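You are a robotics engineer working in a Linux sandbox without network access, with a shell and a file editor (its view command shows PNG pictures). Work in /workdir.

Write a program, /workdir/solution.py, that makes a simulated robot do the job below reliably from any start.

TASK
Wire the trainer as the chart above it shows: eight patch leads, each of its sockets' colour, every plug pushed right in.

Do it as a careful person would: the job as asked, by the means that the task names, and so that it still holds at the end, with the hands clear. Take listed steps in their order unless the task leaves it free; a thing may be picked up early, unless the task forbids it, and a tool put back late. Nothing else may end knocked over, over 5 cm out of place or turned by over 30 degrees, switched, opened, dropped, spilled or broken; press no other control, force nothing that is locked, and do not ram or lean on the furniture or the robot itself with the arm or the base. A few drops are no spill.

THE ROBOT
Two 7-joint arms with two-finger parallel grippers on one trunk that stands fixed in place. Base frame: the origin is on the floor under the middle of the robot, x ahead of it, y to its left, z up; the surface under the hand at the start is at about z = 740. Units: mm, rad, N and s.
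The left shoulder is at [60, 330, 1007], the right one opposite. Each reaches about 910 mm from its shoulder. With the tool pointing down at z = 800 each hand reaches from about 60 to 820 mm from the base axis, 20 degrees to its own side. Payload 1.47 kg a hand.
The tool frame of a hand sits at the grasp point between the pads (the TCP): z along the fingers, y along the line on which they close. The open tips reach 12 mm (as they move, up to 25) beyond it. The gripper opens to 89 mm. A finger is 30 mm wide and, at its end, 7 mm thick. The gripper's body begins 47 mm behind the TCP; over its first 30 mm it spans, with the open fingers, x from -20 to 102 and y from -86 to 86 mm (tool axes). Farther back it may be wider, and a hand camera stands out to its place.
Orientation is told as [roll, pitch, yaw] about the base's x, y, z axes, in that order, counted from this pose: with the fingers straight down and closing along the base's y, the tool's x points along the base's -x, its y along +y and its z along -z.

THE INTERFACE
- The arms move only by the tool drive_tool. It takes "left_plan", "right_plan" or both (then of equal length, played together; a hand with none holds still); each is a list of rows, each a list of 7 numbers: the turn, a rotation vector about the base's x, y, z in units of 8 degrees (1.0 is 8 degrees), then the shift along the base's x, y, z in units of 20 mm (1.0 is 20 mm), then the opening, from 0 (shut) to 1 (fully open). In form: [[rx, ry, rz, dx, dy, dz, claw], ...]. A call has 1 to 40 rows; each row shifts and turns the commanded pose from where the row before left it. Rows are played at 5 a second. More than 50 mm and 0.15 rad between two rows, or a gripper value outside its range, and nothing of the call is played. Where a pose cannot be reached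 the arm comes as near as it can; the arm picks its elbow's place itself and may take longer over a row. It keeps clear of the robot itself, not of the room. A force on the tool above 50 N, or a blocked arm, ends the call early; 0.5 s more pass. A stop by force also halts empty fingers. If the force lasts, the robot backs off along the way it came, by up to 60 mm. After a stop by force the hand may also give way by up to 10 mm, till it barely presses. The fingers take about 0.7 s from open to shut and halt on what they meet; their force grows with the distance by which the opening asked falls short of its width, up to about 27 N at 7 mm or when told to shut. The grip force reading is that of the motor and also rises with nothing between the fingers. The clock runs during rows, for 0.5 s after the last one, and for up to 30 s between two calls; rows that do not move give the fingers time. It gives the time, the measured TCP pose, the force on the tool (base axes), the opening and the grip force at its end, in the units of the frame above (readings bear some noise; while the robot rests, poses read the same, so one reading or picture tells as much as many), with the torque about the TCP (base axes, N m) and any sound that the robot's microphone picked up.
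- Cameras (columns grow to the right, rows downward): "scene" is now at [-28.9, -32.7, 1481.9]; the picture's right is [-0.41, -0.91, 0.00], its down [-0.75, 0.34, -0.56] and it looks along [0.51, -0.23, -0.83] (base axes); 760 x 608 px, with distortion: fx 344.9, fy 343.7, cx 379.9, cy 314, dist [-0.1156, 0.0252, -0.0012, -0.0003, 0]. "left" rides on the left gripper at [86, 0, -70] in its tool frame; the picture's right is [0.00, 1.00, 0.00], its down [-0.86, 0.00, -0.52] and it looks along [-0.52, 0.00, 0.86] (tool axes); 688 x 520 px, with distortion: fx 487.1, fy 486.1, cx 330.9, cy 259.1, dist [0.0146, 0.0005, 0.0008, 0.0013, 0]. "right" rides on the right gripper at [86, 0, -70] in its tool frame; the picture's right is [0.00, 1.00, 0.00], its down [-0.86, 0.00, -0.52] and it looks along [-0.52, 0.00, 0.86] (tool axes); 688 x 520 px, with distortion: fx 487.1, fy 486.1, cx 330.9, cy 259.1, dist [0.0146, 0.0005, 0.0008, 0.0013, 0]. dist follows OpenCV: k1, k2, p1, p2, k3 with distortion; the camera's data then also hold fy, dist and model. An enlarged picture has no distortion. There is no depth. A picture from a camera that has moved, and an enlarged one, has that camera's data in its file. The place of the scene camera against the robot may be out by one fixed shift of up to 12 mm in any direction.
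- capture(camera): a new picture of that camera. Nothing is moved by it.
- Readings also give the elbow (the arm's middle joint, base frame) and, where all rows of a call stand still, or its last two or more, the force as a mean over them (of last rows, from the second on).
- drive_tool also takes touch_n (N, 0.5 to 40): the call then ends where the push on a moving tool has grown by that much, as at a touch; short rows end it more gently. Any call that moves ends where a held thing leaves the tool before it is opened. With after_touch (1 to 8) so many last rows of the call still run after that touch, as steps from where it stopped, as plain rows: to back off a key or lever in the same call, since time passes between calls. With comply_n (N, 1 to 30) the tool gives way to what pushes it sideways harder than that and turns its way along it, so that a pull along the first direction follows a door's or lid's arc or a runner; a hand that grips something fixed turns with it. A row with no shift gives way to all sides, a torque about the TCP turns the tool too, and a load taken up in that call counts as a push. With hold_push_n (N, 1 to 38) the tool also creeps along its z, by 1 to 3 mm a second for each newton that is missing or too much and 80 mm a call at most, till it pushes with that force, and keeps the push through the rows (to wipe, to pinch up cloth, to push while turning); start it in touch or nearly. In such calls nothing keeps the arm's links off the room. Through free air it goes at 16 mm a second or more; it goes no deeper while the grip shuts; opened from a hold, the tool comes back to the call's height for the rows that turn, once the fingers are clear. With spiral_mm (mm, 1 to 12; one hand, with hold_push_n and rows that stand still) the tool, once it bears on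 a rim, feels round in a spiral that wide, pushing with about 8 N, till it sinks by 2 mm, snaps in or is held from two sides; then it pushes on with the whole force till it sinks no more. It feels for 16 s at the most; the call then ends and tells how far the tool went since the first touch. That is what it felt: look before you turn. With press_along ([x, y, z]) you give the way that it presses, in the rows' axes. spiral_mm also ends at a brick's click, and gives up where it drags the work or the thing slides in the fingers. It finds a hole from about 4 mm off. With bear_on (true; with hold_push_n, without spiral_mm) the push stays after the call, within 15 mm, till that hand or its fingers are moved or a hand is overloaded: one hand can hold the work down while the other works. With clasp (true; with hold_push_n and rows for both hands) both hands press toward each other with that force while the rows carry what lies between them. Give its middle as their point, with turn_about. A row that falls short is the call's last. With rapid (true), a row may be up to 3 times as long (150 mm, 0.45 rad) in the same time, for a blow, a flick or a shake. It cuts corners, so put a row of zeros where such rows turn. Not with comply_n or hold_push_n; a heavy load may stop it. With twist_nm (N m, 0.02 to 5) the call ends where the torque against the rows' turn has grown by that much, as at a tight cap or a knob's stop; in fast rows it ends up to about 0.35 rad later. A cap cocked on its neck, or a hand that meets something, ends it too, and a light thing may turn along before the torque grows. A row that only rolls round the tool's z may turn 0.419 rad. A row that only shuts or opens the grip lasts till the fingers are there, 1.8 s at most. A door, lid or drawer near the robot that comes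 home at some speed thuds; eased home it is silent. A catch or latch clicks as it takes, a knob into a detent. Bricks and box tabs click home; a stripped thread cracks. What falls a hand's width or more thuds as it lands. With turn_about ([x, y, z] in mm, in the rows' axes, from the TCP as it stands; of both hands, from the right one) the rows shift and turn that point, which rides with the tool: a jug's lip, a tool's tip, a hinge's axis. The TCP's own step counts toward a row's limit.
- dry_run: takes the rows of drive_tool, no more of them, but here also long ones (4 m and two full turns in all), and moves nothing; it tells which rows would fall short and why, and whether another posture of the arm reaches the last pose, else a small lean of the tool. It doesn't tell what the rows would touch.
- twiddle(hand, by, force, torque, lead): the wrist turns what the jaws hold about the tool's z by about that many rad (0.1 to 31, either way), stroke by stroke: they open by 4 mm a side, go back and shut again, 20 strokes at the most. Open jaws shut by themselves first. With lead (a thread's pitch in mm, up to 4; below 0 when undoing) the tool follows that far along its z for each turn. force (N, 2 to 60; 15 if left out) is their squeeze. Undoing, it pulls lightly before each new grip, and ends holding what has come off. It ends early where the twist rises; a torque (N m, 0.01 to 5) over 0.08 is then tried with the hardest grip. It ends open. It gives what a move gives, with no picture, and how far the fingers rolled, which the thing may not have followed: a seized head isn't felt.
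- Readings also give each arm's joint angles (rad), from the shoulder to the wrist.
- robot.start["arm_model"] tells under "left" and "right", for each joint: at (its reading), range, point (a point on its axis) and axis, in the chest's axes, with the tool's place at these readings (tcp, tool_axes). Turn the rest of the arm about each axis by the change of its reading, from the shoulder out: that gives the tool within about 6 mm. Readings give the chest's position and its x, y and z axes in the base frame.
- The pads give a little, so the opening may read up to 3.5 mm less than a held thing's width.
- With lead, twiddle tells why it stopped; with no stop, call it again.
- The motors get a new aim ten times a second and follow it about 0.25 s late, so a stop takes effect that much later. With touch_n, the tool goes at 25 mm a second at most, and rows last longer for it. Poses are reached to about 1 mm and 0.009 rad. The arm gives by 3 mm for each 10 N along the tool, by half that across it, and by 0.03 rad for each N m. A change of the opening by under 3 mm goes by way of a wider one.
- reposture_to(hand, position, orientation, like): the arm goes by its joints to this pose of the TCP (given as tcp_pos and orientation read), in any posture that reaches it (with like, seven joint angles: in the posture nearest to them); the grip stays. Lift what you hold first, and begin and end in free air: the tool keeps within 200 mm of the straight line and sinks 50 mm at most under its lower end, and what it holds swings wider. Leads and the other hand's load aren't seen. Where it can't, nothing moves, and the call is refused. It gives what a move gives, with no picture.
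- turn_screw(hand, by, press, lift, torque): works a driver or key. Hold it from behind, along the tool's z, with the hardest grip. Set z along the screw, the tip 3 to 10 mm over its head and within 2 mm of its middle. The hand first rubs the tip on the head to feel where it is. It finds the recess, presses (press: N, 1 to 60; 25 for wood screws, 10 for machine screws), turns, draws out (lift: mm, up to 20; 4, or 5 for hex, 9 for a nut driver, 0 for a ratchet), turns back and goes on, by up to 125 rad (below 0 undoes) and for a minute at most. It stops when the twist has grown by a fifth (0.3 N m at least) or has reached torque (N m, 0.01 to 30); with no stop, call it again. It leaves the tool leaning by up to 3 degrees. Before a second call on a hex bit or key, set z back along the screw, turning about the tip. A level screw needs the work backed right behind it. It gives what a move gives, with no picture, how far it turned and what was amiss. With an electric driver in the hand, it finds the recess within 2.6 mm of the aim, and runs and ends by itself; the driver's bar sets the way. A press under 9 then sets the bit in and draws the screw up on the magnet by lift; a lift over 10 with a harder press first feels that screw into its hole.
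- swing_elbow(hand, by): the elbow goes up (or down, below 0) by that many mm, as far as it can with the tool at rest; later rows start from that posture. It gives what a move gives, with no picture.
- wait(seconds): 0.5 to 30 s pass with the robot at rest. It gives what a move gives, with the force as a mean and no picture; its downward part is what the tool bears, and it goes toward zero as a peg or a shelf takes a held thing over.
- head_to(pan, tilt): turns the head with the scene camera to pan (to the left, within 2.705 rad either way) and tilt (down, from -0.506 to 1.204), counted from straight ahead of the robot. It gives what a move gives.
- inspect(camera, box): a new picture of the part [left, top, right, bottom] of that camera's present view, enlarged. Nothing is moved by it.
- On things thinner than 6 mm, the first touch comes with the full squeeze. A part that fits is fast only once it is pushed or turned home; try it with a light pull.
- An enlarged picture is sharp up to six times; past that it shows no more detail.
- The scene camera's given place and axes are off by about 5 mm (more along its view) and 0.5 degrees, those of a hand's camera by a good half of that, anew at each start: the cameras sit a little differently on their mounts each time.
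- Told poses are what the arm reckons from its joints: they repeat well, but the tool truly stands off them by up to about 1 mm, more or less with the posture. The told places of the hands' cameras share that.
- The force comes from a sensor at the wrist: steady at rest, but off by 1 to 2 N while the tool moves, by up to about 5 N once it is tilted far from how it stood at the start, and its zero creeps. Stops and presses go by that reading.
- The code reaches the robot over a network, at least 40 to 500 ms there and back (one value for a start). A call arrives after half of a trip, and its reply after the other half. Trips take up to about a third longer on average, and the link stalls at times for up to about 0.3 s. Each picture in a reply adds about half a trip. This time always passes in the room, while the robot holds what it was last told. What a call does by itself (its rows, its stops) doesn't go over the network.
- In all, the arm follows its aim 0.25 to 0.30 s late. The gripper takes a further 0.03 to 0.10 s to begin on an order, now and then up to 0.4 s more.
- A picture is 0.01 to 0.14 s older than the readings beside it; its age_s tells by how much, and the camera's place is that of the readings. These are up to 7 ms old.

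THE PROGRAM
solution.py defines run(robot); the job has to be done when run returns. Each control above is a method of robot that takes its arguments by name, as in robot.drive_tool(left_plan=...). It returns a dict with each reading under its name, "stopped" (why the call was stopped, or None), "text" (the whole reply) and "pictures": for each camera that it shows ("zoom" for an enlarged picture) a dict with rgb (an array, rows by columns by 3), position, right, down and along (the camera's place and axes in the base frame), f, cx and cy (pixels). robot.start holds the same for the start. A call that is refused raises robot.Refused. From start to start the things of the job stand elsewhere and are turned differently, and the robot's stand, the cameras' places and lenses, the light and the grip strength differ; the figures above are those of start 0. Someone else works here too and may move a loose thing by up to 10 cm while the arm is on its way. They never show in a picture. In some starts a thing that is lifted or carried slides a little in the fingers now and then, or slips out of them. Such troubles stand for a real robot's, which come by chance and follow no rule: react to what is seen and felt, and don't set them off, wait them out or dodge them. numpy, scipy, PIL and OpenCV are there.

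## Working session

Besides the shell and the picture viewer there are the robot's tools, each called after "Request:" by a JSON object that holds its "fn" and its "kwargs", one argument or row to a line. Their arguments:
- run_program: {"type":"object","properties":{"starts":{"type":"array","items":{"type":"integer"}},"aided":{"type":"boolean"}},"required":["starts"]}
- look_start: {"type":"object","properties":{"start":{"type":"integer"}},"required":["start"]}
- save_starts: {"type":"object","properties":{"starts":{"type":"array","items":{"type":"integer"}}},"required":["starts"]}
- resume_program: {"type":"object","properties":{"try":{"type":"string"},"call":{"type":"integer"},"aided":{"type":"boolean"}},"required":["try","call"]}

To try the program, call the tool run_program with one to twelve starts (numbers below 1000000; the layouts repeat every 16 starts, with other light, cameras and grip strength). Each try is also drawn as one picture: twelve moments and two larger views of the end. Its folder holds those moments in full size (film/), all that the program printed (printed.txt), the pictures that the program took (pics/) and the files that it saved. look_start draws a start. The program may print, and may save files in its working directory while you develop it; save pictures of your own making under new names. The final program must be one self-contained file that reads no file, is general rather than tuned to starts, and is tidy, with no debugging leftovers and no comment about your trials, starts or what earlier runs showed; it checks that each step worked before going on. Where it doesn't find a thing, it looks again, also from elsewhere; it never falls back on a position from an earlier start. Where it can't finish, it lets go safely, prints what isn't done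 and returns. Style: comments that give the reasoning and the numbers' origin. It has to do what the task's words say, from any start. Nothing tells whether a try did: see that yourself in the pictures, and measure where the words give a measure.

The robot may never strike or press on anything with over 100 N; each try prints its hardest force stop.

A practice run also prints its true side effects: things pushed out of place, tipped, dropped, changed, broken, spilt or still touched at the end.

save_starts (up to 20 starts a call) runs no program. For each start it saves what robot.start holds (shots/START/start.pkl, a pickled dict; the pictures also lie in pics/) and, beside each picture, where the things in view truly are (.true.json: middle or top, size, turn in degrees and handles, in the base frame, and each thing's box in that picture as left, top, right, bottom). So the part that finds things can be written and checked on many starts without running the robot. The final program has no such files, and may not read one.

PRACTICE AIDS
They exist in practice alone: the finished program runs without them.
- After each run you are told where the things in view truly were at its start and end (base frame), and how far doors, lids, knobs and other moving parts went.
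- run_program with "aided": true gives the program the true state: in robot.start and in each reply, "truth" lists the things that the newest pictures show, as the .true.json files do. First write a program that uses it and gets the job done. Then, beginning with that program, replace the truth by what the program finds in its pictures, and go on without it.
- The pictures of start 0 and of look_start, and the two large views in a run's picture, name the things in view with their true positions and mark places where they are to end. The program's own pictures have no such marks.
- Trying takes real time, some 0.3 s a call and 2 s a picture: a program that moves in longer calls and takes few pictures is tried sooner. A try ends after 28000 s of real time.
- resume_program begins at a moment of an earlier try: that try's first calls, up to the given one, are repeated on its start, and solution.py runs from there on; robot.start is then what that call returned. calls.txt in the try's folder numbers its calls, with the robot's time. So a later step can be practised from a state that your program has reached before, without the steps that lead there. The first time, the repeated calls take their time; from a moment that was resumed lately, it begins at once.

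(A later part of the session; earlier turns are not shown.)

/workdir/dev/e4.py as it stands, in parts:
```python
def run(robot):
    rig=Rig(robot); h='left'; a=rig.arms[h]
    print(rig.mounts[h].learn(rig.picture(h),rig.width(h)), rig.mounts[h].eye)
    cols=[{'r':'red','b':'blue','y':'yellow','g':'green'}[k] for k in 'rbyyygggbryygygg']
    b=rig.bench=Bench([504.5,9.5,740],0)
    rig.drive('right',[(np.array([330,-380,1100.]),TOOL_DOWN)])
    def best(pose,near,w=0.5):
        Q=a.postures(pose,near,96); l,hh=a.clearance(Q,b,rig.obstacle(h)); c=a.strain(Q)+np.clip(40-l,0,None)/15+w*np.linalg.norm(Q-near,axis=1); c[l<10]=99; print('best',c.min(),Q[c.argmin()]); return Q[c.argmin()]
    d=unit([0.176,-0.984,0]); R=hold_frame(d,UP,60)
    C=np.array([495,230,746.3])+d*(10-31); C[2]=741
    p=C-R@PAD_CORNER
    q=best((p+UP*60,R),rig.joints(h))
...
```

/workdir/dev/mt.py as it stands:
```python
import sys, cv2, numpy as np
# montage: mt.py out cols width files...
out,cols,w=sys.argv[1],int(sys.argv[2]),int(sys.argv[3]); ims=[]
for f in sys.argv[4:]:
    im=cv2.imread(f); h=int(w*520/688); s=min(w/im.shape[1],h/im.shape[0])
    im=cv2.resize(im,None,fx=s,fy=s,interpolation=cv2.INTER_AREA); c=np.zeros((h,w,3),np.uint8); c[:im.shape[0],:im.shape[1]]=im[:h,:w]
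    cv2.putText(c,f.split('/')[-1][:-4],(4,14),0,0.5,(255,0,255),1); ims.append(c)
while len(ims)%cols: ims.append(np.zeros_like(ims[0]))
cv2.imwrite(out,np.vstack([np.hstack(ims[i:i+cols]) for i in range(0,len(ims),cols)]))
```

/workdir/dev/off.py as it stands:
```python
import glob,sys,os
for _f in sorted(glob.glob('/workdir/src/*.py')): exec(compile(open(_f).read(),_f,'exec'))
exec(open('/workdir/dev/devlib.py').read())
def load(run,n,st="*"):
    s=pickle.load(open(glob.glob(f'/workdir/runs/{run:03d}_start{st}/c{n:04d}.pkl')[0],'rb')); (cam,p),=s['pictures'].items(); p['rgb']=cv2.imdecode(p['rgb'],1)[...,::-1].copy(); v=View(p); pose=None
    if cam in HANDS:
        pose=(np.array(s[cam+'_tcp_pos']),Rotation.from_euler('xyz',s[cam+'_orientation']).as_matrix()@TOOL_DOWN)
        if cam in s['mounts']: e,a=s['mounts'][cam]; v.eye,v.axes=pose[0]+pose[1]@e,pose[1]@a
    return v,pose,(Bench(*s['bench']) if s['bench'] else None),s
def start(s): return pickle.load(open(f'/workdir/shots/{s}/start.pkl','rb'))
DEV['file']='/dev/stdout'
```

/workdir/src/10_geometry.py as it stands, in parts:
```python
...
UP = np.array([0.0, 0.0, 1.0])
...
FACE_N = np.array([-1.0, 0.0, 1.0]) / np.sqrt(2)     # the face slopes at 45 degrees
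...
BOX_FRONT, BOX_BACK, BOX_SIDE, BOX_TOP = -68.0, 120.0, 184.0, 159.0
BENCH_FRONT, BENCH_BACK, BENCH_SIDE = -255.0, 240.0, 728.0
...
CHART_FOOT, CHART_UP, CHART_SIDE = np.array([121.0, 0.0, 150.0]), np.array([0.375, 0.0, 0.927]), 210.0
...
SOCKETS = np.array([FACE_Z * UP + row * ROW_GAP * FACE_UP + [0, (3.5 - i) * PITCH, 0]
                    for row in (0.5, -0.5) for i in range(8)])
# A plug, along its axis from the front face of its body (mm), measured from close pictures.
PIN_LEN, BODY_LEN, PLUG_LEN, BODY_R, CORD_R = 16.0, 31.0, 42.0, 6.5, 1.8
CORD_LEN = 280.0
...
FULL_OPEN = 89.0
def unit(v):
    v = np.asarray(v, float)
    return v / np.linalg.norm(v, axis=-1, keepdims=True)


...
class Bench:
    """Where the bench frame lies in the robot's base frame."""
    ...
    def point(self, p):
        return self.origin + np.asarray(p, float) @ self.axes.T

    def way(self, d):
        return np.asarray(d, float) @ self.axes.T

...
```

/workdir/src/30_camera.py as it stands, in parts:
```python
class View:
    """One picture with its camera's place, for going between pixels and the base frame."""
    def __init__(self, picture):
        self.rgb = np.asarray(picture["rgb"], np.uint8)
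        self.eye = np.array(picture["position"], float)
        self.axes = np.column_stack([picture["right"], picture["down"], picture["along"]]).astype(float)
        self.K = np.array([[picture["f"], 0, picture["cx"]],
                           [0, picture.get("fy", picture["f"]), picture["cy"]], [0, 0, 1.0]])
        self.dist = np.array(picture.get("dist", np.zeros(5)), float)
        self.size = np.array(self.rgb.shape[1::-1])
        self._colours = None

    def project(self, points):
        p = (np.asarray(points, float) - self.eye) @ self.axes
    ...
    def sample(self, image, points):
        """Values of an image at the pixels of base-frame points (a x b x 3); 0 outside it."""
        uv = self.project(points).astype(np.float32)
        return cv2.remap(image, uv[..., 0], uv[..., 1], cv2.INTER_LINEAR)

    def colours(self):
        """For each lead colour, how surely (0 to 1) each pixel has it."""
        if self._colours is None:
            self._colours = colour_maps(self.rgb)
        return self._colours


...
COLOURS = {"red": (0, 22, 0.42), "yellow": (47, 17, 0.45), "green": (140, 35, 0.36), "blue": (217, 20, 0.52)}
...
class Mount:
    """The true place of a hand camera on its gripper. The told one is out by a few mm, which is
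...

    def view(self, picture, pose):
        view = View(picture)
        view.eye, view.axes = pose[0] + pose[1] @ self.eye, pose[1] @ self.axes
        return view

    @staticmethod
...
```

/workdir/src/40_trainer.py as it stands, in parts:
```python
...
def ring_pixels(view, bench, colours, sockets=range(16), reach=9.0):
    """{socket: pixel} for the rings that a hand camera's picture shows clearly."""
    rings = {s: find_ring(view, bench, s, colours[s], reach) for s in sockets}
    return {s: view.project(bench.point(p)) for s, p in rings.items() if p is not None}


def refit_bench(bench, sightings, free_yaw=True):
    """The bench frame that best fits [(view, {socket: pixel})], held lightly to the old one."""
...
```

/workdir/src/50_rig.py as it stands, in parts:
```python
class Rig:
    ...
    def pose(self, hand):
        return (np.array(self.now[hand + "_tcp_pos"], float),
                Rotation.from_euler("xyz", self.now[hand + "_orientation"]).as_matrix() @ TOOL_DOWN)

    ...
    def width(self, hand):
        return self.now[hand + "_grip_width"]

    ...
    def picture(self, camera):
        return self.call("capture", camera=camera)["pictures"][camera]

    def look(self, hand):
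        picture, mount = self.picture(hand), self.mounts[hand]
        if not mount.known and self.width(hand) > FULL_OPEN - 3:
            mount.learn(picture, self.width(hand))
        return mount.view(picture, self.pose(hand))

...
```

```bash
cd /workdir && cat > tmp/v1.py <<'EOF'
exec(open('/workdir/dev/off.py').read())
cols=[{'r':'red','b':'blue','y':'yellow','g':'green'}[k] for k in 'rbyyygggbryygygg']
out=[]; benches={}
for st in range(16):
    run=8 if st<8 else 9; o=1 if st in (10,12,15) else 0
    vl,_,b,_=load(run,4+o,st); vr=load(run,6+o,st)[0]
    vl2=load(run,10+o,st)[0]; vr2=load(run,14+o,st)[0]
    s=[(v,ring_pixels(v,b,cols,reach=18)) for v in (vl,vr,vl2,vr2)]
    b1=refit_bench(b,[s[2]]); b2=refit_bench(b,[s[3]]); b=refit_bench(b,s); benches[st]=(b.origin,b.yaw)
    print(st,[len(x[1]) for x in s],b.origin,np.degrees(b.yaw).round(2),b1.origin-b.origin,b2.origin-b.origin)
    X,Y=np.meshgrid(np.arange(240,-280,-1.3),np.arange(520,-520,-1.3),indexing='ij')
    P=b.point(np.stack([X,Y,0*X+5],-1))
    im=np.where((Y>0)[...,None],vl.sample(vl.rgb,P),vr.sample(vr.rgb,P))
    im=np.clip(im*1.25,0,255).astype(np.uint8)[...,::-1].copy()
    cv2.putText(im,str(st),(380,30),0,1,(255,0,255),2); out.append(im)
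pickle.dump(benches,open('/workdir/tmp/benches.pkl','wb'))
for k in (0,1): cv2.imwrite(f'/workdir/tmp/m{k}.png',np.vstack([np.hstack(out[8*k+2*i:8*k+2*i+2]) for i in range(4)]))
EOF
python3 tmp/v1.py
```

```text
0 [4, 3, 13, 14] [ 506.39 -239.98  736.9 ] 0.08 [-0.33  2.19  1.91] [-1.33 -1.59  1.15]
1 [4, 4, 13, 13] [505.33   8.7  738.99] 0.05 [-0.44  0.47  0.96] [ 0.31 -0.5  -0.77]
2 [3, 4, 12, 14] [455.97 408.71 737.96] -0.08 [-1.39  1.19  1.76] [ 0.53 -0.01 -0.82]
3 [4, 4, 14, 14] [653.55 159.47 742.09] 0.54 [-0.29 -0.88 -3.15] [ 2.43  0.73 -1.08]
4 [4, 5, 13, 14] [554.67 110.85 741.13] -0.05 [ 1.56 -0.6  -0.93] [-0.43  0.65 -1.19]
5 [2, 4, 14, 2] [502.83  59.3  740.36] 0.13 [ 0.03 -0.47 -0.72] [-1.34  0.31  2.68]
6 [4, 4, 13, 13] [504.61 -41.8  739.17] -0.21 [-0.27  0.05  1.06] [ 0.46 -0.03 -1.34]
7 [4, 4, 13, 13] [504.61 160.18 742.23] -0.53 [ 1.65 -0.88 -1.27] [-0.75  0.9  -1.8 ]
8 [4, 5, 14, 12] [605.58 108.87 740.49] 0.06 [-0.68  0.46 -0.27] [ 2.94 -1.13  0.68]
9 [1, 3, 0, 14] [604.78 -39.42 740.  ] 0.06 [-6.35 -5.8  11.8 ] [-0.45 -0.06  0.43]
10 [3, 4, 13, 15] [603.39 259.9  741.7 ] 0.07 [ 0.91 -0.8  -1.63] [ 0.79  0.97 -0.71]
11 [3, 5, 14, 14] [654.72 109.74 740.14] -0.85 [ 2.39 -0.31  0.69] [-1.32 -0.04 -2.06]
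12 [4, 5, 13, 14] [655.72   8.99 739.79] -0.01 [-1.08  0.22  0.48] [ 0.64 -0.04  0.03]
13 [4, 4, 13, 14] [555.17 308.88 739.29] 0.08 [-0.69  0.36 -0.12] [ 0.58 -0.93  1.03]
14 [5, 4, 13, 14] [453.54 -90.98 740.52] -0.22 [ 0.36 -0.25 -0.45] [ 0.29  0.5  -1.36]
15 [3, 4, 13, 14] [655.47 158.69 740.07] 0.1 [-0.71  0.32  0.53] [ 0.5  -0.19 -0.05]
```

View /workdir/tmp/m0.png

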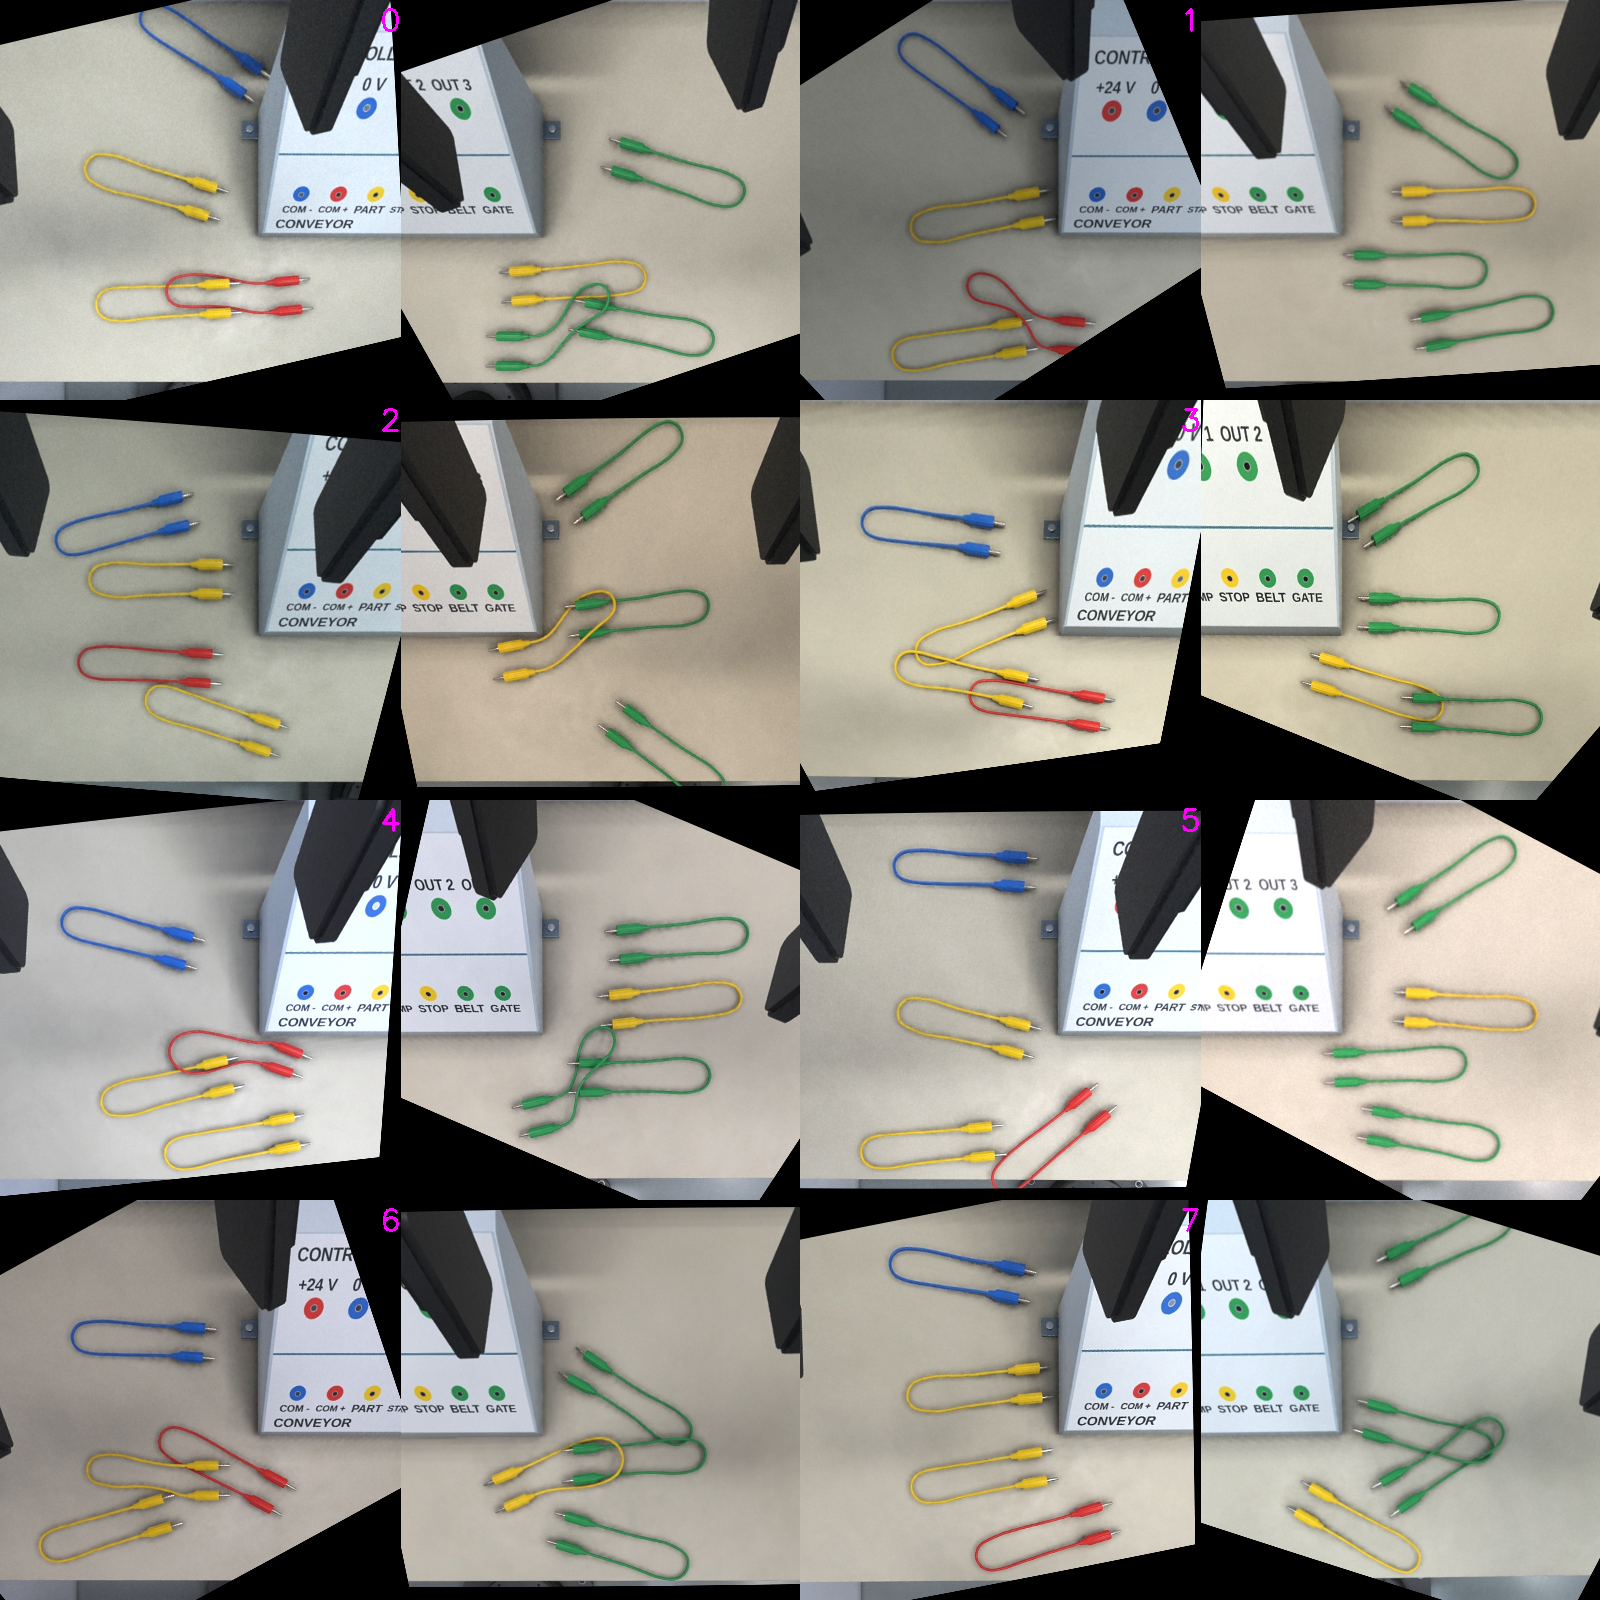

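View /workdir/tmp/m1.png

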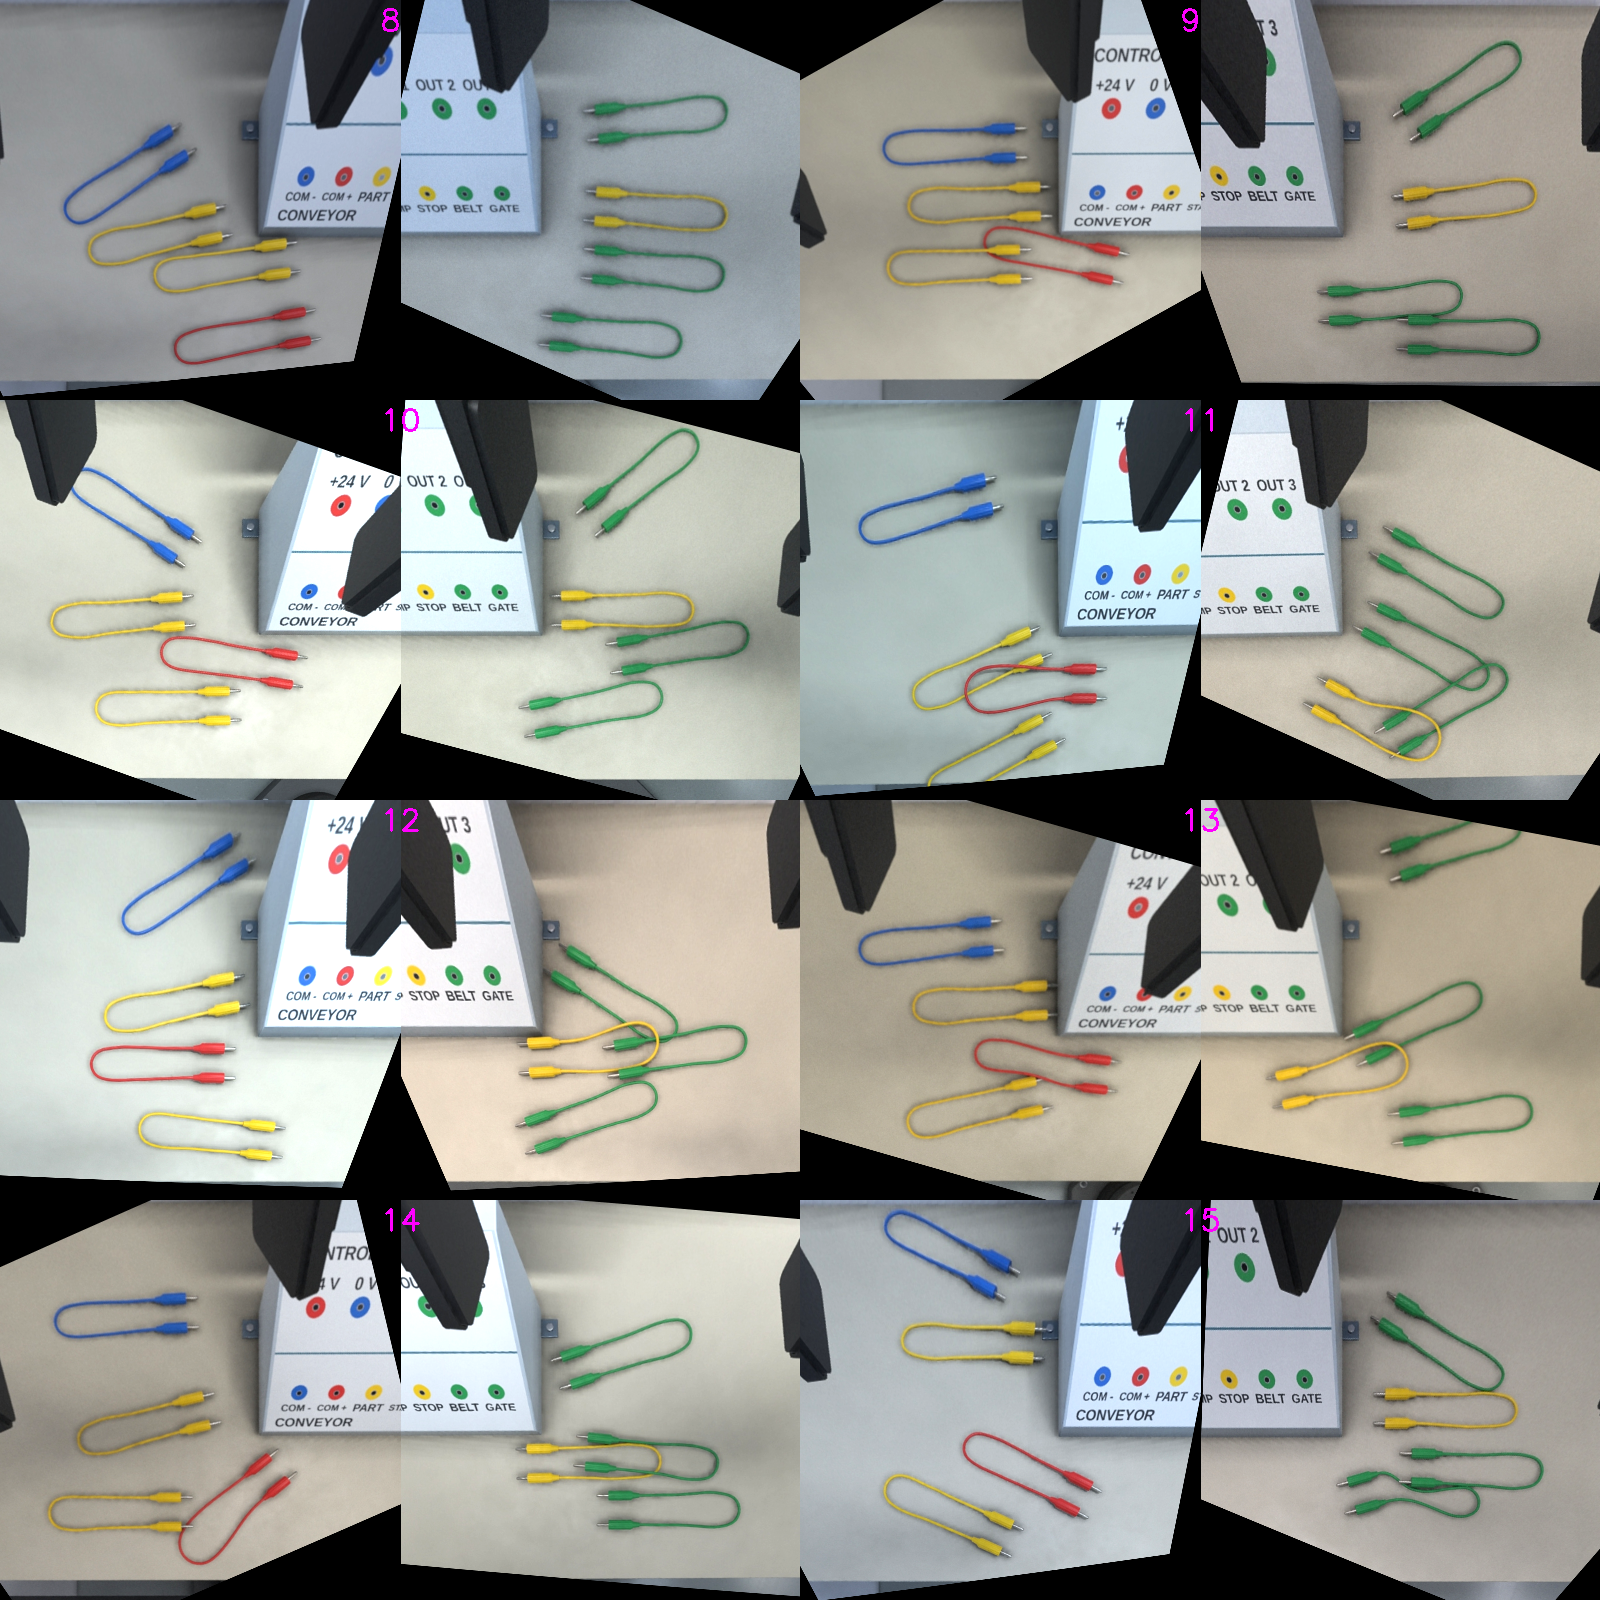

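```bash
cd /workdir && cat > src/45_plugs.py <<'EOF'
class Plug:
    """A plug: its colour, the middle of its body's front face and the way its pin points."""

    def __init__(self, colour, face, pin, outline=1.0):
        self.colour, self.face, self.pin = colour, np.array(face, float), unit(pin)
        self.outline = outline      # share of its outline that the picture showed clearly

    def at(self, behind):
        return self.face - np.multiply.outer(behind, self.pin)

    def rims(self):
        """Points on the rims of body and cone; the plug's outline is their hull."""
        t = np.linspace(0, 2 * np.pi, 20, endpoint=False)[:, None]
        side = unit(np.cross(self.pin, [0.01, 0.02, 1]))
        ring = np.cos(t) * side + np.sin(t) * np.cross(side, self.pin)
        return np.vstack([self.at(0) + BODY_R * ring, self.at(BODY_LEN) + BODY_R * ring,
                          self.at(PLUG_LEN) + TAIL_R * ring])


def fit_plug(view, place, x, spread, reaches=(3.5, 2.0, 1.5)):
    """Fit the outline of the plug place(x) to its colour's edges. x is held to its first value
    within `spread`; `reaches` (mm) is how far edges are sought in each round. Returns x and the plug."""
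    first = x = np.array(x, float)
    plug = place(x)
    chance = view.colours()[plug.colour]
    scale = view.K[0, 0] / ((plug.at(15) - view.eye) @ view.axes[:, 2])      # pixels to the mm
    for reach in reaches:
        uv = view.project(place(x).rims())
        hull = cv2.convexHull(uv.astype(np.float32), returnPoints=False)[:, 0]
        sides = uv[np.roll(hull, -1)] - uv[hull]
        ends = np.r_[0, np.cumsum(np.linalg.norm(sides, axis=1))]
        along = (np.arange(80) + 0.5) / 80 * ends[-1]
        k = np.searchsorted(ends, along) - 1
        share = ((along - ends[k]) / (ends[k + 1] - ends[k]))[:, None]

        def outline(x):
            uv = view.project(place(x).rims())
            return uv[hull[k]] * (1 - share) + uv[np.roll(hull, -1)[k]] * share

        spots = outline(x)
        normal = unit(sides[k][:, ::-1] * [1, -1])
        normal *= np.sign(((spots - spots.mean(0)) * normal).sum(1))[:, None]
        t = np.linspace(-1, 1, 29) * max(reach * scale, 3.0)
        profile = cv2.remap(chance, *(spots[:, None] + t[:, None] * normal[:, None]).astype(np.float32)
                            .transpose(2, 0, 1), cv2.INTER_LINEAR)
        # Only stretches with the colour inside and none outside count: the cord, or another
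        # plug of the same colour, spoils the rest.
        clean = (profile[:, :3].min(1) > 0.55) & (profile[:, -3:].max(1) < 0.35)
        edge = t[0] + (t[1] - t[0]) * (np.clip(2 * profile - 0.5, 0, 1).sum(1) - 0.5)
        found = spots + edge[:, None] * normal

        def misfit(v):
            # The last unknown widens the outline all round, as blur does to a patch of colour.
            off = (((outline(v[:-1]) - found) * normal).sum(1) + v[-1]) / max(0.4 * scale, 0.7)
            return np.r_[off * clean, (v[:-1] - first) / spread, v[-1] / 0.5]

        fit = least_squares(misfit, np.r_[x, 0], loss="soft_l1", max_nfev=12)
        x = fit.x[:-1]
    plug = place(x)
    plug.outline = (clean & (np.abs(fit.fun[:80]) < 2)).mean()
    return x, plug


def hull_mask(view, solids):
    """The pixels covered by convex solids, each given by its corners."""
    mask = np.zeros(view.rgb.shape[:2], np.uint8)
    for corners in solids:
        corners = corners[(corners - view.eye) @ view.axes[:, 2] > 5]
        if len(corners) > 2:
            cv2.fillConvexPoly(mask, cv2.convexHull(view.project(corners).astype(np.int32)), 1)
    return mask


def hidden_mask(view, bench, plugged):
    """Where a picture doesn't show the bench top: trainer, plugs in it, chart and own fingers."""
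    profile = [(BOX_FRONT, 0), (BOX_FRONT, 23), (68, BOX_TOP), (BOX_BACK, BOX_TOP), (BOX_BACK, 0)]
    solids = [bench.point([(x, y, z) for x, z in profile for y in np.linspace(-BOX_SIDE, BOX_SIDE, 9)]),
              bench.point([CHART_FOOT + u * CHART_UP + [0, y, 0] for u in np.linspace(0, 330, 9)
                           for y in np.linspace(-CHART_SIDE, CHART_SIDE, 9)])]
    solids += [bench.point(Plug(None, SOCKETS[s], -FACE_N).rims()) for s in plugged]
    return hull_mask(view, solids + view.fingers)


def lying_plugs(view, bench, plugged=(), colours=COLOURS):
    """The plugs that lie on the bench in a picture."""
    x, y = np.meshgrid(np.arange(BENCH_FRONT - 40, BENCH_BACK, 1.0), np.arange(-650, 650, 1.0), indexing="ij")
    plane = bench.point(np.stack([x, y, np.full_like(x, BODY_R)], -1))
    uv = view.project(plane).astype(np.float32)
    free = 1 - hidden_mask(view, bench, plugged)
    # Points of a plug seen from above (mm behind its face, mm to the side): body and cone, and
    # round about it. What differs between its two ends tells which way it points.
    body = [(a, s) for a in range(2, 31, 4) for s in (-4, 0, 4)]
    rear = [(a, s) for a in (34, 37) for s in (-2, 2)] + [(a, 0) for a in (40, 43, 46)]
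    around = [(a, s) for a in range(3, 31, 5) for s in (-11, 11)]
    bare = [(-6, s) for s in (-4, 0, 4)] + [(-9, 0), (-12, 0)] + [(a, s) for a in (41, 45) for s in (-7, 7)]
    points = np.array(body + rear + around + bare, float) - [BODY_LEN / 2, 0]
    weights = np.concatenate([[w / len(p)] * len(p) for p, w in ((body, 0.7), (rear, 0.3), (around, -0.3), (bare, -0.3))])
    angles = np.radians(np.arange(0, 360, 7.5))
    ways = np.column_stack([np.cos(angles), np.sin(angles)])
    offsets = np.rint(-points[:, :1] * ways[:, None] + points[:, 1:] * ways[:, None, ::-1] * [-1, 1]).astype(int)
    plugs = []
    for colour in colours:
        flat = cv2.remap(view.colours()[colour] * free, uv[..., 0], uv[..., 1], cv2.INTER_LINEAR)
        thick = cv2.blur(flat, (7, 7)) > 0.7        # a cord alone is too thin for this
        cells = np.argwhere(thick[::2, ::2]) * 2
        if not 0 < len(cells) < 20000:
            continue
        flat = np.pad(flat, 45)
        score = np.array([flat[cells[:, :1] + o[:, 0] + 45, cells[:, 1:] + o[:, 1] + 45] @ weights for o in offsets])
        best, taken = score.max(0), []
        for k in np.argsort(-best):
            if best[k] < 0.6:
                break
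            middle = plane[tuple(cells[k])]
            if any(np.linalg.norm(p.at(np.arange(-4, 44, 3.0)) - middle, axis=1).min() < 9.5 for p in taken):
                continue

            def place(v):
                pin = bench.way([np.cos(v[2]), np.sin(v[2]), 0])
                return Plug(colour, middle + [v[0], v[1], 0] + pin * BODY_LEN / 2, pin)

            taken.append(fit_plug(view, place, [0, 0, angles[score[:, k].argmax()]], [3, 3, 0.15])[1])
        plugs += [p for p in taken if p.outline > 0.4]
    return plugs


EOF
python3 - <<'EOF'
import re
s=open('/workdir/src/10_geometry.py').read()
s=s.replace("PIN_LEN, BODY_LEN, PLUG_LEN, BODY_R, CORD_R = 16.0, 31.0, 42.0, 6.5, 1.8","PIN_LEN, BODY_LEN, PLUG_LEN, BODY_R, TAIL_R = 16.0, 31.0, 42.0, 6.5, 2.8")
open('/workdir/src/10_geometry.py','w').write(s)
s=open('/workdir/src/30_camera.py').read()
s=s.replace("        self._colours = None\n\n    def project","        self.fingers = []       # corners of the solids of the camera's own gripper\n        self._colours = None\n\n    def project")
s=s.replace('''    def view(self, picture, pose):
        view = View(picture)
        view.eye, view.axes = pose[0] + pose[1] @ self.eye, pose[1] @ self.axes
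        return view
''','''    def view(self, picture, pose, width):
        view = View(picture)
        view.eye, view.axes = pose[0] + pose[1] @ self.eye, pose[1] @ self.axes
        tip = 25 - 13 * (width / FULL_OPEN) ** 3        # the fingers swing back as they open
        view.fingers = [pose[0] + np.array([(x, side * (width / 2 + y), tip - z) for x in (-16, 16)
                                            for y, z in ((-1, -1), (8, -1), (24, 42), (-6, 42), (24, 70), (-6, 70))])
                        @ pose[1].T for side in (-1, 1)]
        return view
''')
open('/workdir/src/30_camera.py','w').write(s)
s=open('/workdir/src/50_rig.py').read()
s=s.replace("return mount.view(picture, self.pose(hand))","return mount.view(picture, self.pose(hand), self.width(hand))")
open('/workdir/src/50_rig.py','w').write(s)
s=open('/workdir/dev/off.py').read()
s=s.replace("if cam in s['mounts']: e,a=s['mounts'][cam]; v.eye,v.axes=pose[0]+pose[1]@e,pose[1]@a","if cam in s['mounts']: m=Mount(p,pose); m.eye,m.axes=s['mounts'][cam]; v=m.view(p,pose,s[cam+'_grip_width'])")
s+='''
cols=[{'r':'red','b':'blue','y':'yellow','g':'green'}[k] for k in 'rbyyygggbryygygg']
def draw(v,plugs,mask=None,k=1):
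    im=v.rgb[...,::-1].copy()
    if mask is not None: im[mask>0]=im[mask>0]//2
    im=cv2.resize(im,None,fx=k,fy=k,interpolation=cv2.INTER_CUBIC)
    P=lambda p:((v.project(p)+0.5)*k-0.5)
    for p in plugs:
        cv2.polylines(im,[(cv2.convexHull(P(p.rims()).astype(np.float32))*16).astype(np.int32)],True,(255,0,255),1,cv2.LINE_AA,4)
        a,b=P(p.at(np.array([0,-16.]))).astype(int); cv2.line(im,tuple(a),tuple(b),(255,255,0),1); cv2.putText(im,'%.2f'%p.outline,tuple(b),0,0.4,(0,0,0),1)
    return im
'''
open('/workdir/dev/off.py','w').write(s)
EOF
cat > tmp/v2.py <<'EOF'
exec(open('/workdir/dev/off.py').read())
import json
B=pickle.load(open('/workdir/tmp/benches.pkl','rb')); allp={}; ims=[]
for st in range(16):
    run=8 if st<8 else 9; o=1 if st in (10,12,15) else 0; b=Bench(B[st][0]*[1,1,0]+[0,0,740],B[st][1])
    T=[]
    for cam in ('left','right','scene'):
        j=json.load(open(f'/workdir/shots/{st}/pics/000_{cam}.true.json')); T+= j if isinstance(j,list) else j['things']
    if st==0: print(T[1])
    allp[st]=[]
    for n in (4,6):
        v=load(run,n+o,st)[0]; t=time.time(); P=lying_plugs(v,b); t=time.time()-t; allp[st].append([(p.colour,p.face,p.pin) for p in P])
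        print(st,n,'%.1fs'%t,len(P),' '.join('%s%.2f'%(p.colour[0],p.outline) for p in P))
        ims.append(draw(v,P,hidden_mask(v,b,())))
pickle.dump(allp,open('/workdir/tmp/plugs.pkl','wb'))
for k,im in enumerate(ims): cv2.imwrite(f'/workdir/tmp/d{k}.png',im)
EOF
python3 tmp/v2.py
```

```text
{'name': 'red plug', 'centre': [345.0, -101.0, 746.0], 'size': [13.0, 13.0, 52.0], 'yaw': 6.0, 'tilt': 90, 'foot_top_z': [738.0, 754.0], 'box': [240, 88, 297, 104]}
0 4 0.5s 8 r0.97 r0.95 y0.97 y0.95 y0.89 y0.95 b0.96 b0.97
0 6 0.5s 8 y0.96 y0.96 g0.93 g0.97 g0.97 g0.96 g0.75 g0.86
1 4 0.4s 8 r0.94 r0.41 y0.91 y0.95 y0.95 y0.86 b0.90 b0.93
1 6 0.5s 8 y0.94 y0.93 g0.94 g0.97 g0.96 g0.97 g0.97 g0.94
2 4 0.4s 8 r0.94 r0.93 y0.96 y0.96 y0.96 y0.96 b0.95 b0.94
2 6 0.5s 8 y0.96 y0.96 g0.96 g0.91 g0.97 g0.91 g0.94 g0.56
3 4 0.5s 8 r0.91 r0.89 y0.96 y0.89 y0.96 y0.95 b0.95 b0.94
3 6 0.5s 8 y0.94 y0.96 g0.93 g0.94 g0.94 g0.93 g0.86 g0.81
4 4 0.4s 8 r0.97 r0.96 y0.96 y0.96 y0.94 y0.95 b0.96 b0.96
4 6 0.6s 8 y0.96 y0.97 g0.95 g0.95 g0.96 g0.80 g0.72 g0.95
5 4 0.4s 8 r0.97 r0.96 y0.95 y0.95 y0.94 y0.93 b0.93 b0.95
5 6 0.4s 8 y0.91 y0.95 g0.94 g0.94 g0.89 g0.91 g0.90 g0.76
6 4 0.5s 8 r0.97 r0.97 y0.90 y0.94 y0.95 y0.94 b0.96 b0.94
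6 6 0.5s 9 y0.97 y0.96 g0.94 g0.96 g0.96 g0.93 g0.97 g0.91 g0.53
7 4 0.5s 8 r0.95 r0.96 y0.96 y0.96 y0.96 y0.96 b0.93 b0.94
7 6 0.5s 8 y0.91 y0.96 g0.95 g0.93 g0.97 g0.95 g0.95 g0.93
8 4 0.5s 8 r0.76 r0.93 y0.95 y0.96 y0.96 y0.96 b0.97 b0.97
8 6 0.5s 8 y0.95 y0.94 g0.91 g0.93 g0.95 g0.93 g0.93 g0.96
9 4 0.4s 8 r0.96 r0.97 y0.93 y0.94 y0.95 y0.96 b0.94 b0.94
9 6 0.4s 8 y0.94 y0.97 g0.95 g0.89 g0.96 g0.84 g0.94 g0.94
10 4 0.4s 8 r0.97 r0.97 y0.97 y0.96 y0.96 y0.95 b0.94 b0.96
10 6 0.4s 8 y0.96 y0.94 g0.91 g0.95 g0.89 g0.95 g0.93 g0.93
11 4 0.4s 8 r0.94 r0.95 y0.89 y0.95 y0.93 y0.78 b0.97 b0.96
11 6 0.4s 8 y0.95 y0.95 g0.95 g0.96 g0.89 g0.96 g0.94 g0.80
12 4 0.4s 8 r0.95 r0.96 y0.96 y0.90 y0.96 y0.90 b0.97 b0.97
12 6 0.4s 8 y0.96 y0.93 g0.96 g0.97 g0.93 g0.80 g0.81 g0.93
13 4 0.4s 8 r0.97 r0.97 y0.96 y0.96 y0.93 y0.96 b0.96 b0.95
13 6 0.4s 8 y0.96 y0.96 g0.93 g0.96 g0.95 g0.84 g0.94 g0.76
14 4 0.4s 8 r0.97 r0.96 y0.94 y0.96 y0.94 y0.96 b0.94 b0.93
14 6 0.5s 8 y0.97 y0.96 g0.95 g0.94 g0.94 g0.95 g0.93 g0.96
15 4 0.4s 8 r0.97 r0.94 y0.93 y0.95 y0.90 y0.89 b0.95 b0.94
15 6 0.5s 7 y0.95 y0.96 g0.91 g0.91 g0.96 g0.97 g0.94
```

```bash
cd /workdir && python3 dev/mt.py tmp/a.png 3 640 tmp/d{1,5,13,31,9,11}.png && cat > tmp/v3.py <<'EOF'
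exec(open('/workdir/dev/off.py').read())
import json
A=pickle.load(open('/workdir/tmp/plugs.pkl','rb')); E=[]
for st in range(16):
    T={}
    for cam in ('left','right','scene'):
        j=json.load(open(f'/workdir/shots/{st}/pics/000_{cam}.true.json'))
        for t in (j if isinstance(j,list) else j['things']):
            if t['name'].endswith('plug'): T[tuple(t['centre'])]=t
    for side in A[st]:
        e=[]
        for c,f,p in side:
            m=f-10*p; k=min(T,key=lambda k:np.linalg.norm(m-k))
            if np.linalg.norm(m-k)<15:
                d=m-k; e.append([d@p,d@np.cross(UP,p),(np.degrees(np.arctan2(p[1],p[0]))-T[k]['yaw'])%180-90])
        e=np.array(e); print(st,len(e),e.mean(0),np.abs(e).max(0)); E.append(e)
EOF
python3 tmp/v3.py
```

```text
0 8 [-0.06 -1.8   0.15] [1.26 3.02 0.56]
0 2 [-1.37  1.98  0.51] [1.46 2.14 0.68]
1 8 [ 0.28 -0.67 -0.42] [6.98 1.32 3.77]
1 2 [-1.09  1.07  0.75] [1.2  1.17 0.83]
2 7 [ 1.71 -0.87  0.52] [2.4  2.43 1.01]
2 3 [-0.07  1.65 -0.33] [0.97 1.77 0.38]
3 8 [ 2.53 -1.75  0.34] [3.68 2.76 1.01]
3 2 [ 0.67 -1.35 -0.51] [0.93 1.51 0.67]
4 8 [1.11 0.22 0.12] [1.67 0.53 0.65]
4 2 [1.03 0.03 0.54] [1.11 0.22 0.61]
5 8 [ 0.5  -2.77  0.08] [1.4  4.79 0.83]
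5 2 [0.46 2.53 0.19] [0.57 2.66 0.29]
6 8 [ 1.05 -0.14 -0.38] [1.64 0.53 0.73]
6 2 [-0.29  2.59 -0.16] [0.31 2.76 0.57]
7 8 [ 0.95  3.17 -0.31] [1.77 6.4  0.82]
7 2 [0.94 1.26 0.62] [1.23 1.61 0.67]
8 8 [ 1.32 -0.83  0.29] [2.6  1.84 0.88]
8 2 [ 1.09 -1.08  0.35] [1.32 1.14 0.5 ]
9 8 [ 0.1  -0.09  0.84] [0.41 0.98 1.04]
9 2 [0.22 1.66 0.39] [0.58 1.96 0.41]
10 8 [ 1.31 -0.36 -0.27] [1.72 0.92 0.67]
10 2 [ 0.77  1.22 -0.18] [1.1  1.29 0.27]
11 8 [0.62 2.07 0.3 ] [1.12 2.44 0.74]
11 2 [-0.85  2.32  0.73] [1.19 2.46 0.77]
12 8 [ 0.57 -0.38  0.2 ] [1.29 0.8  0.57]
12 2 [-1.16  0.43 -0.69] [1.39 0.64 1.24]
13 8 [ 0.81 -1.24  0.11] [1.19 1.89 0.54]
13 2 [-0.24  1.15  0.19] [0.59 1.16 0.34]
14 8 [ 1.52 -1.16 -0.1 ] [2.11 1.86 1.24]
14 2 [ 1.06  1.05 -0.01] [1.13 1.09 0.11]
15 8 [ 1.66 -0.41  0.55] [2.13 0.98 1.46]
15 2 [-0.86  0.75 -0.01] [0.88 0.85 0.16]
```

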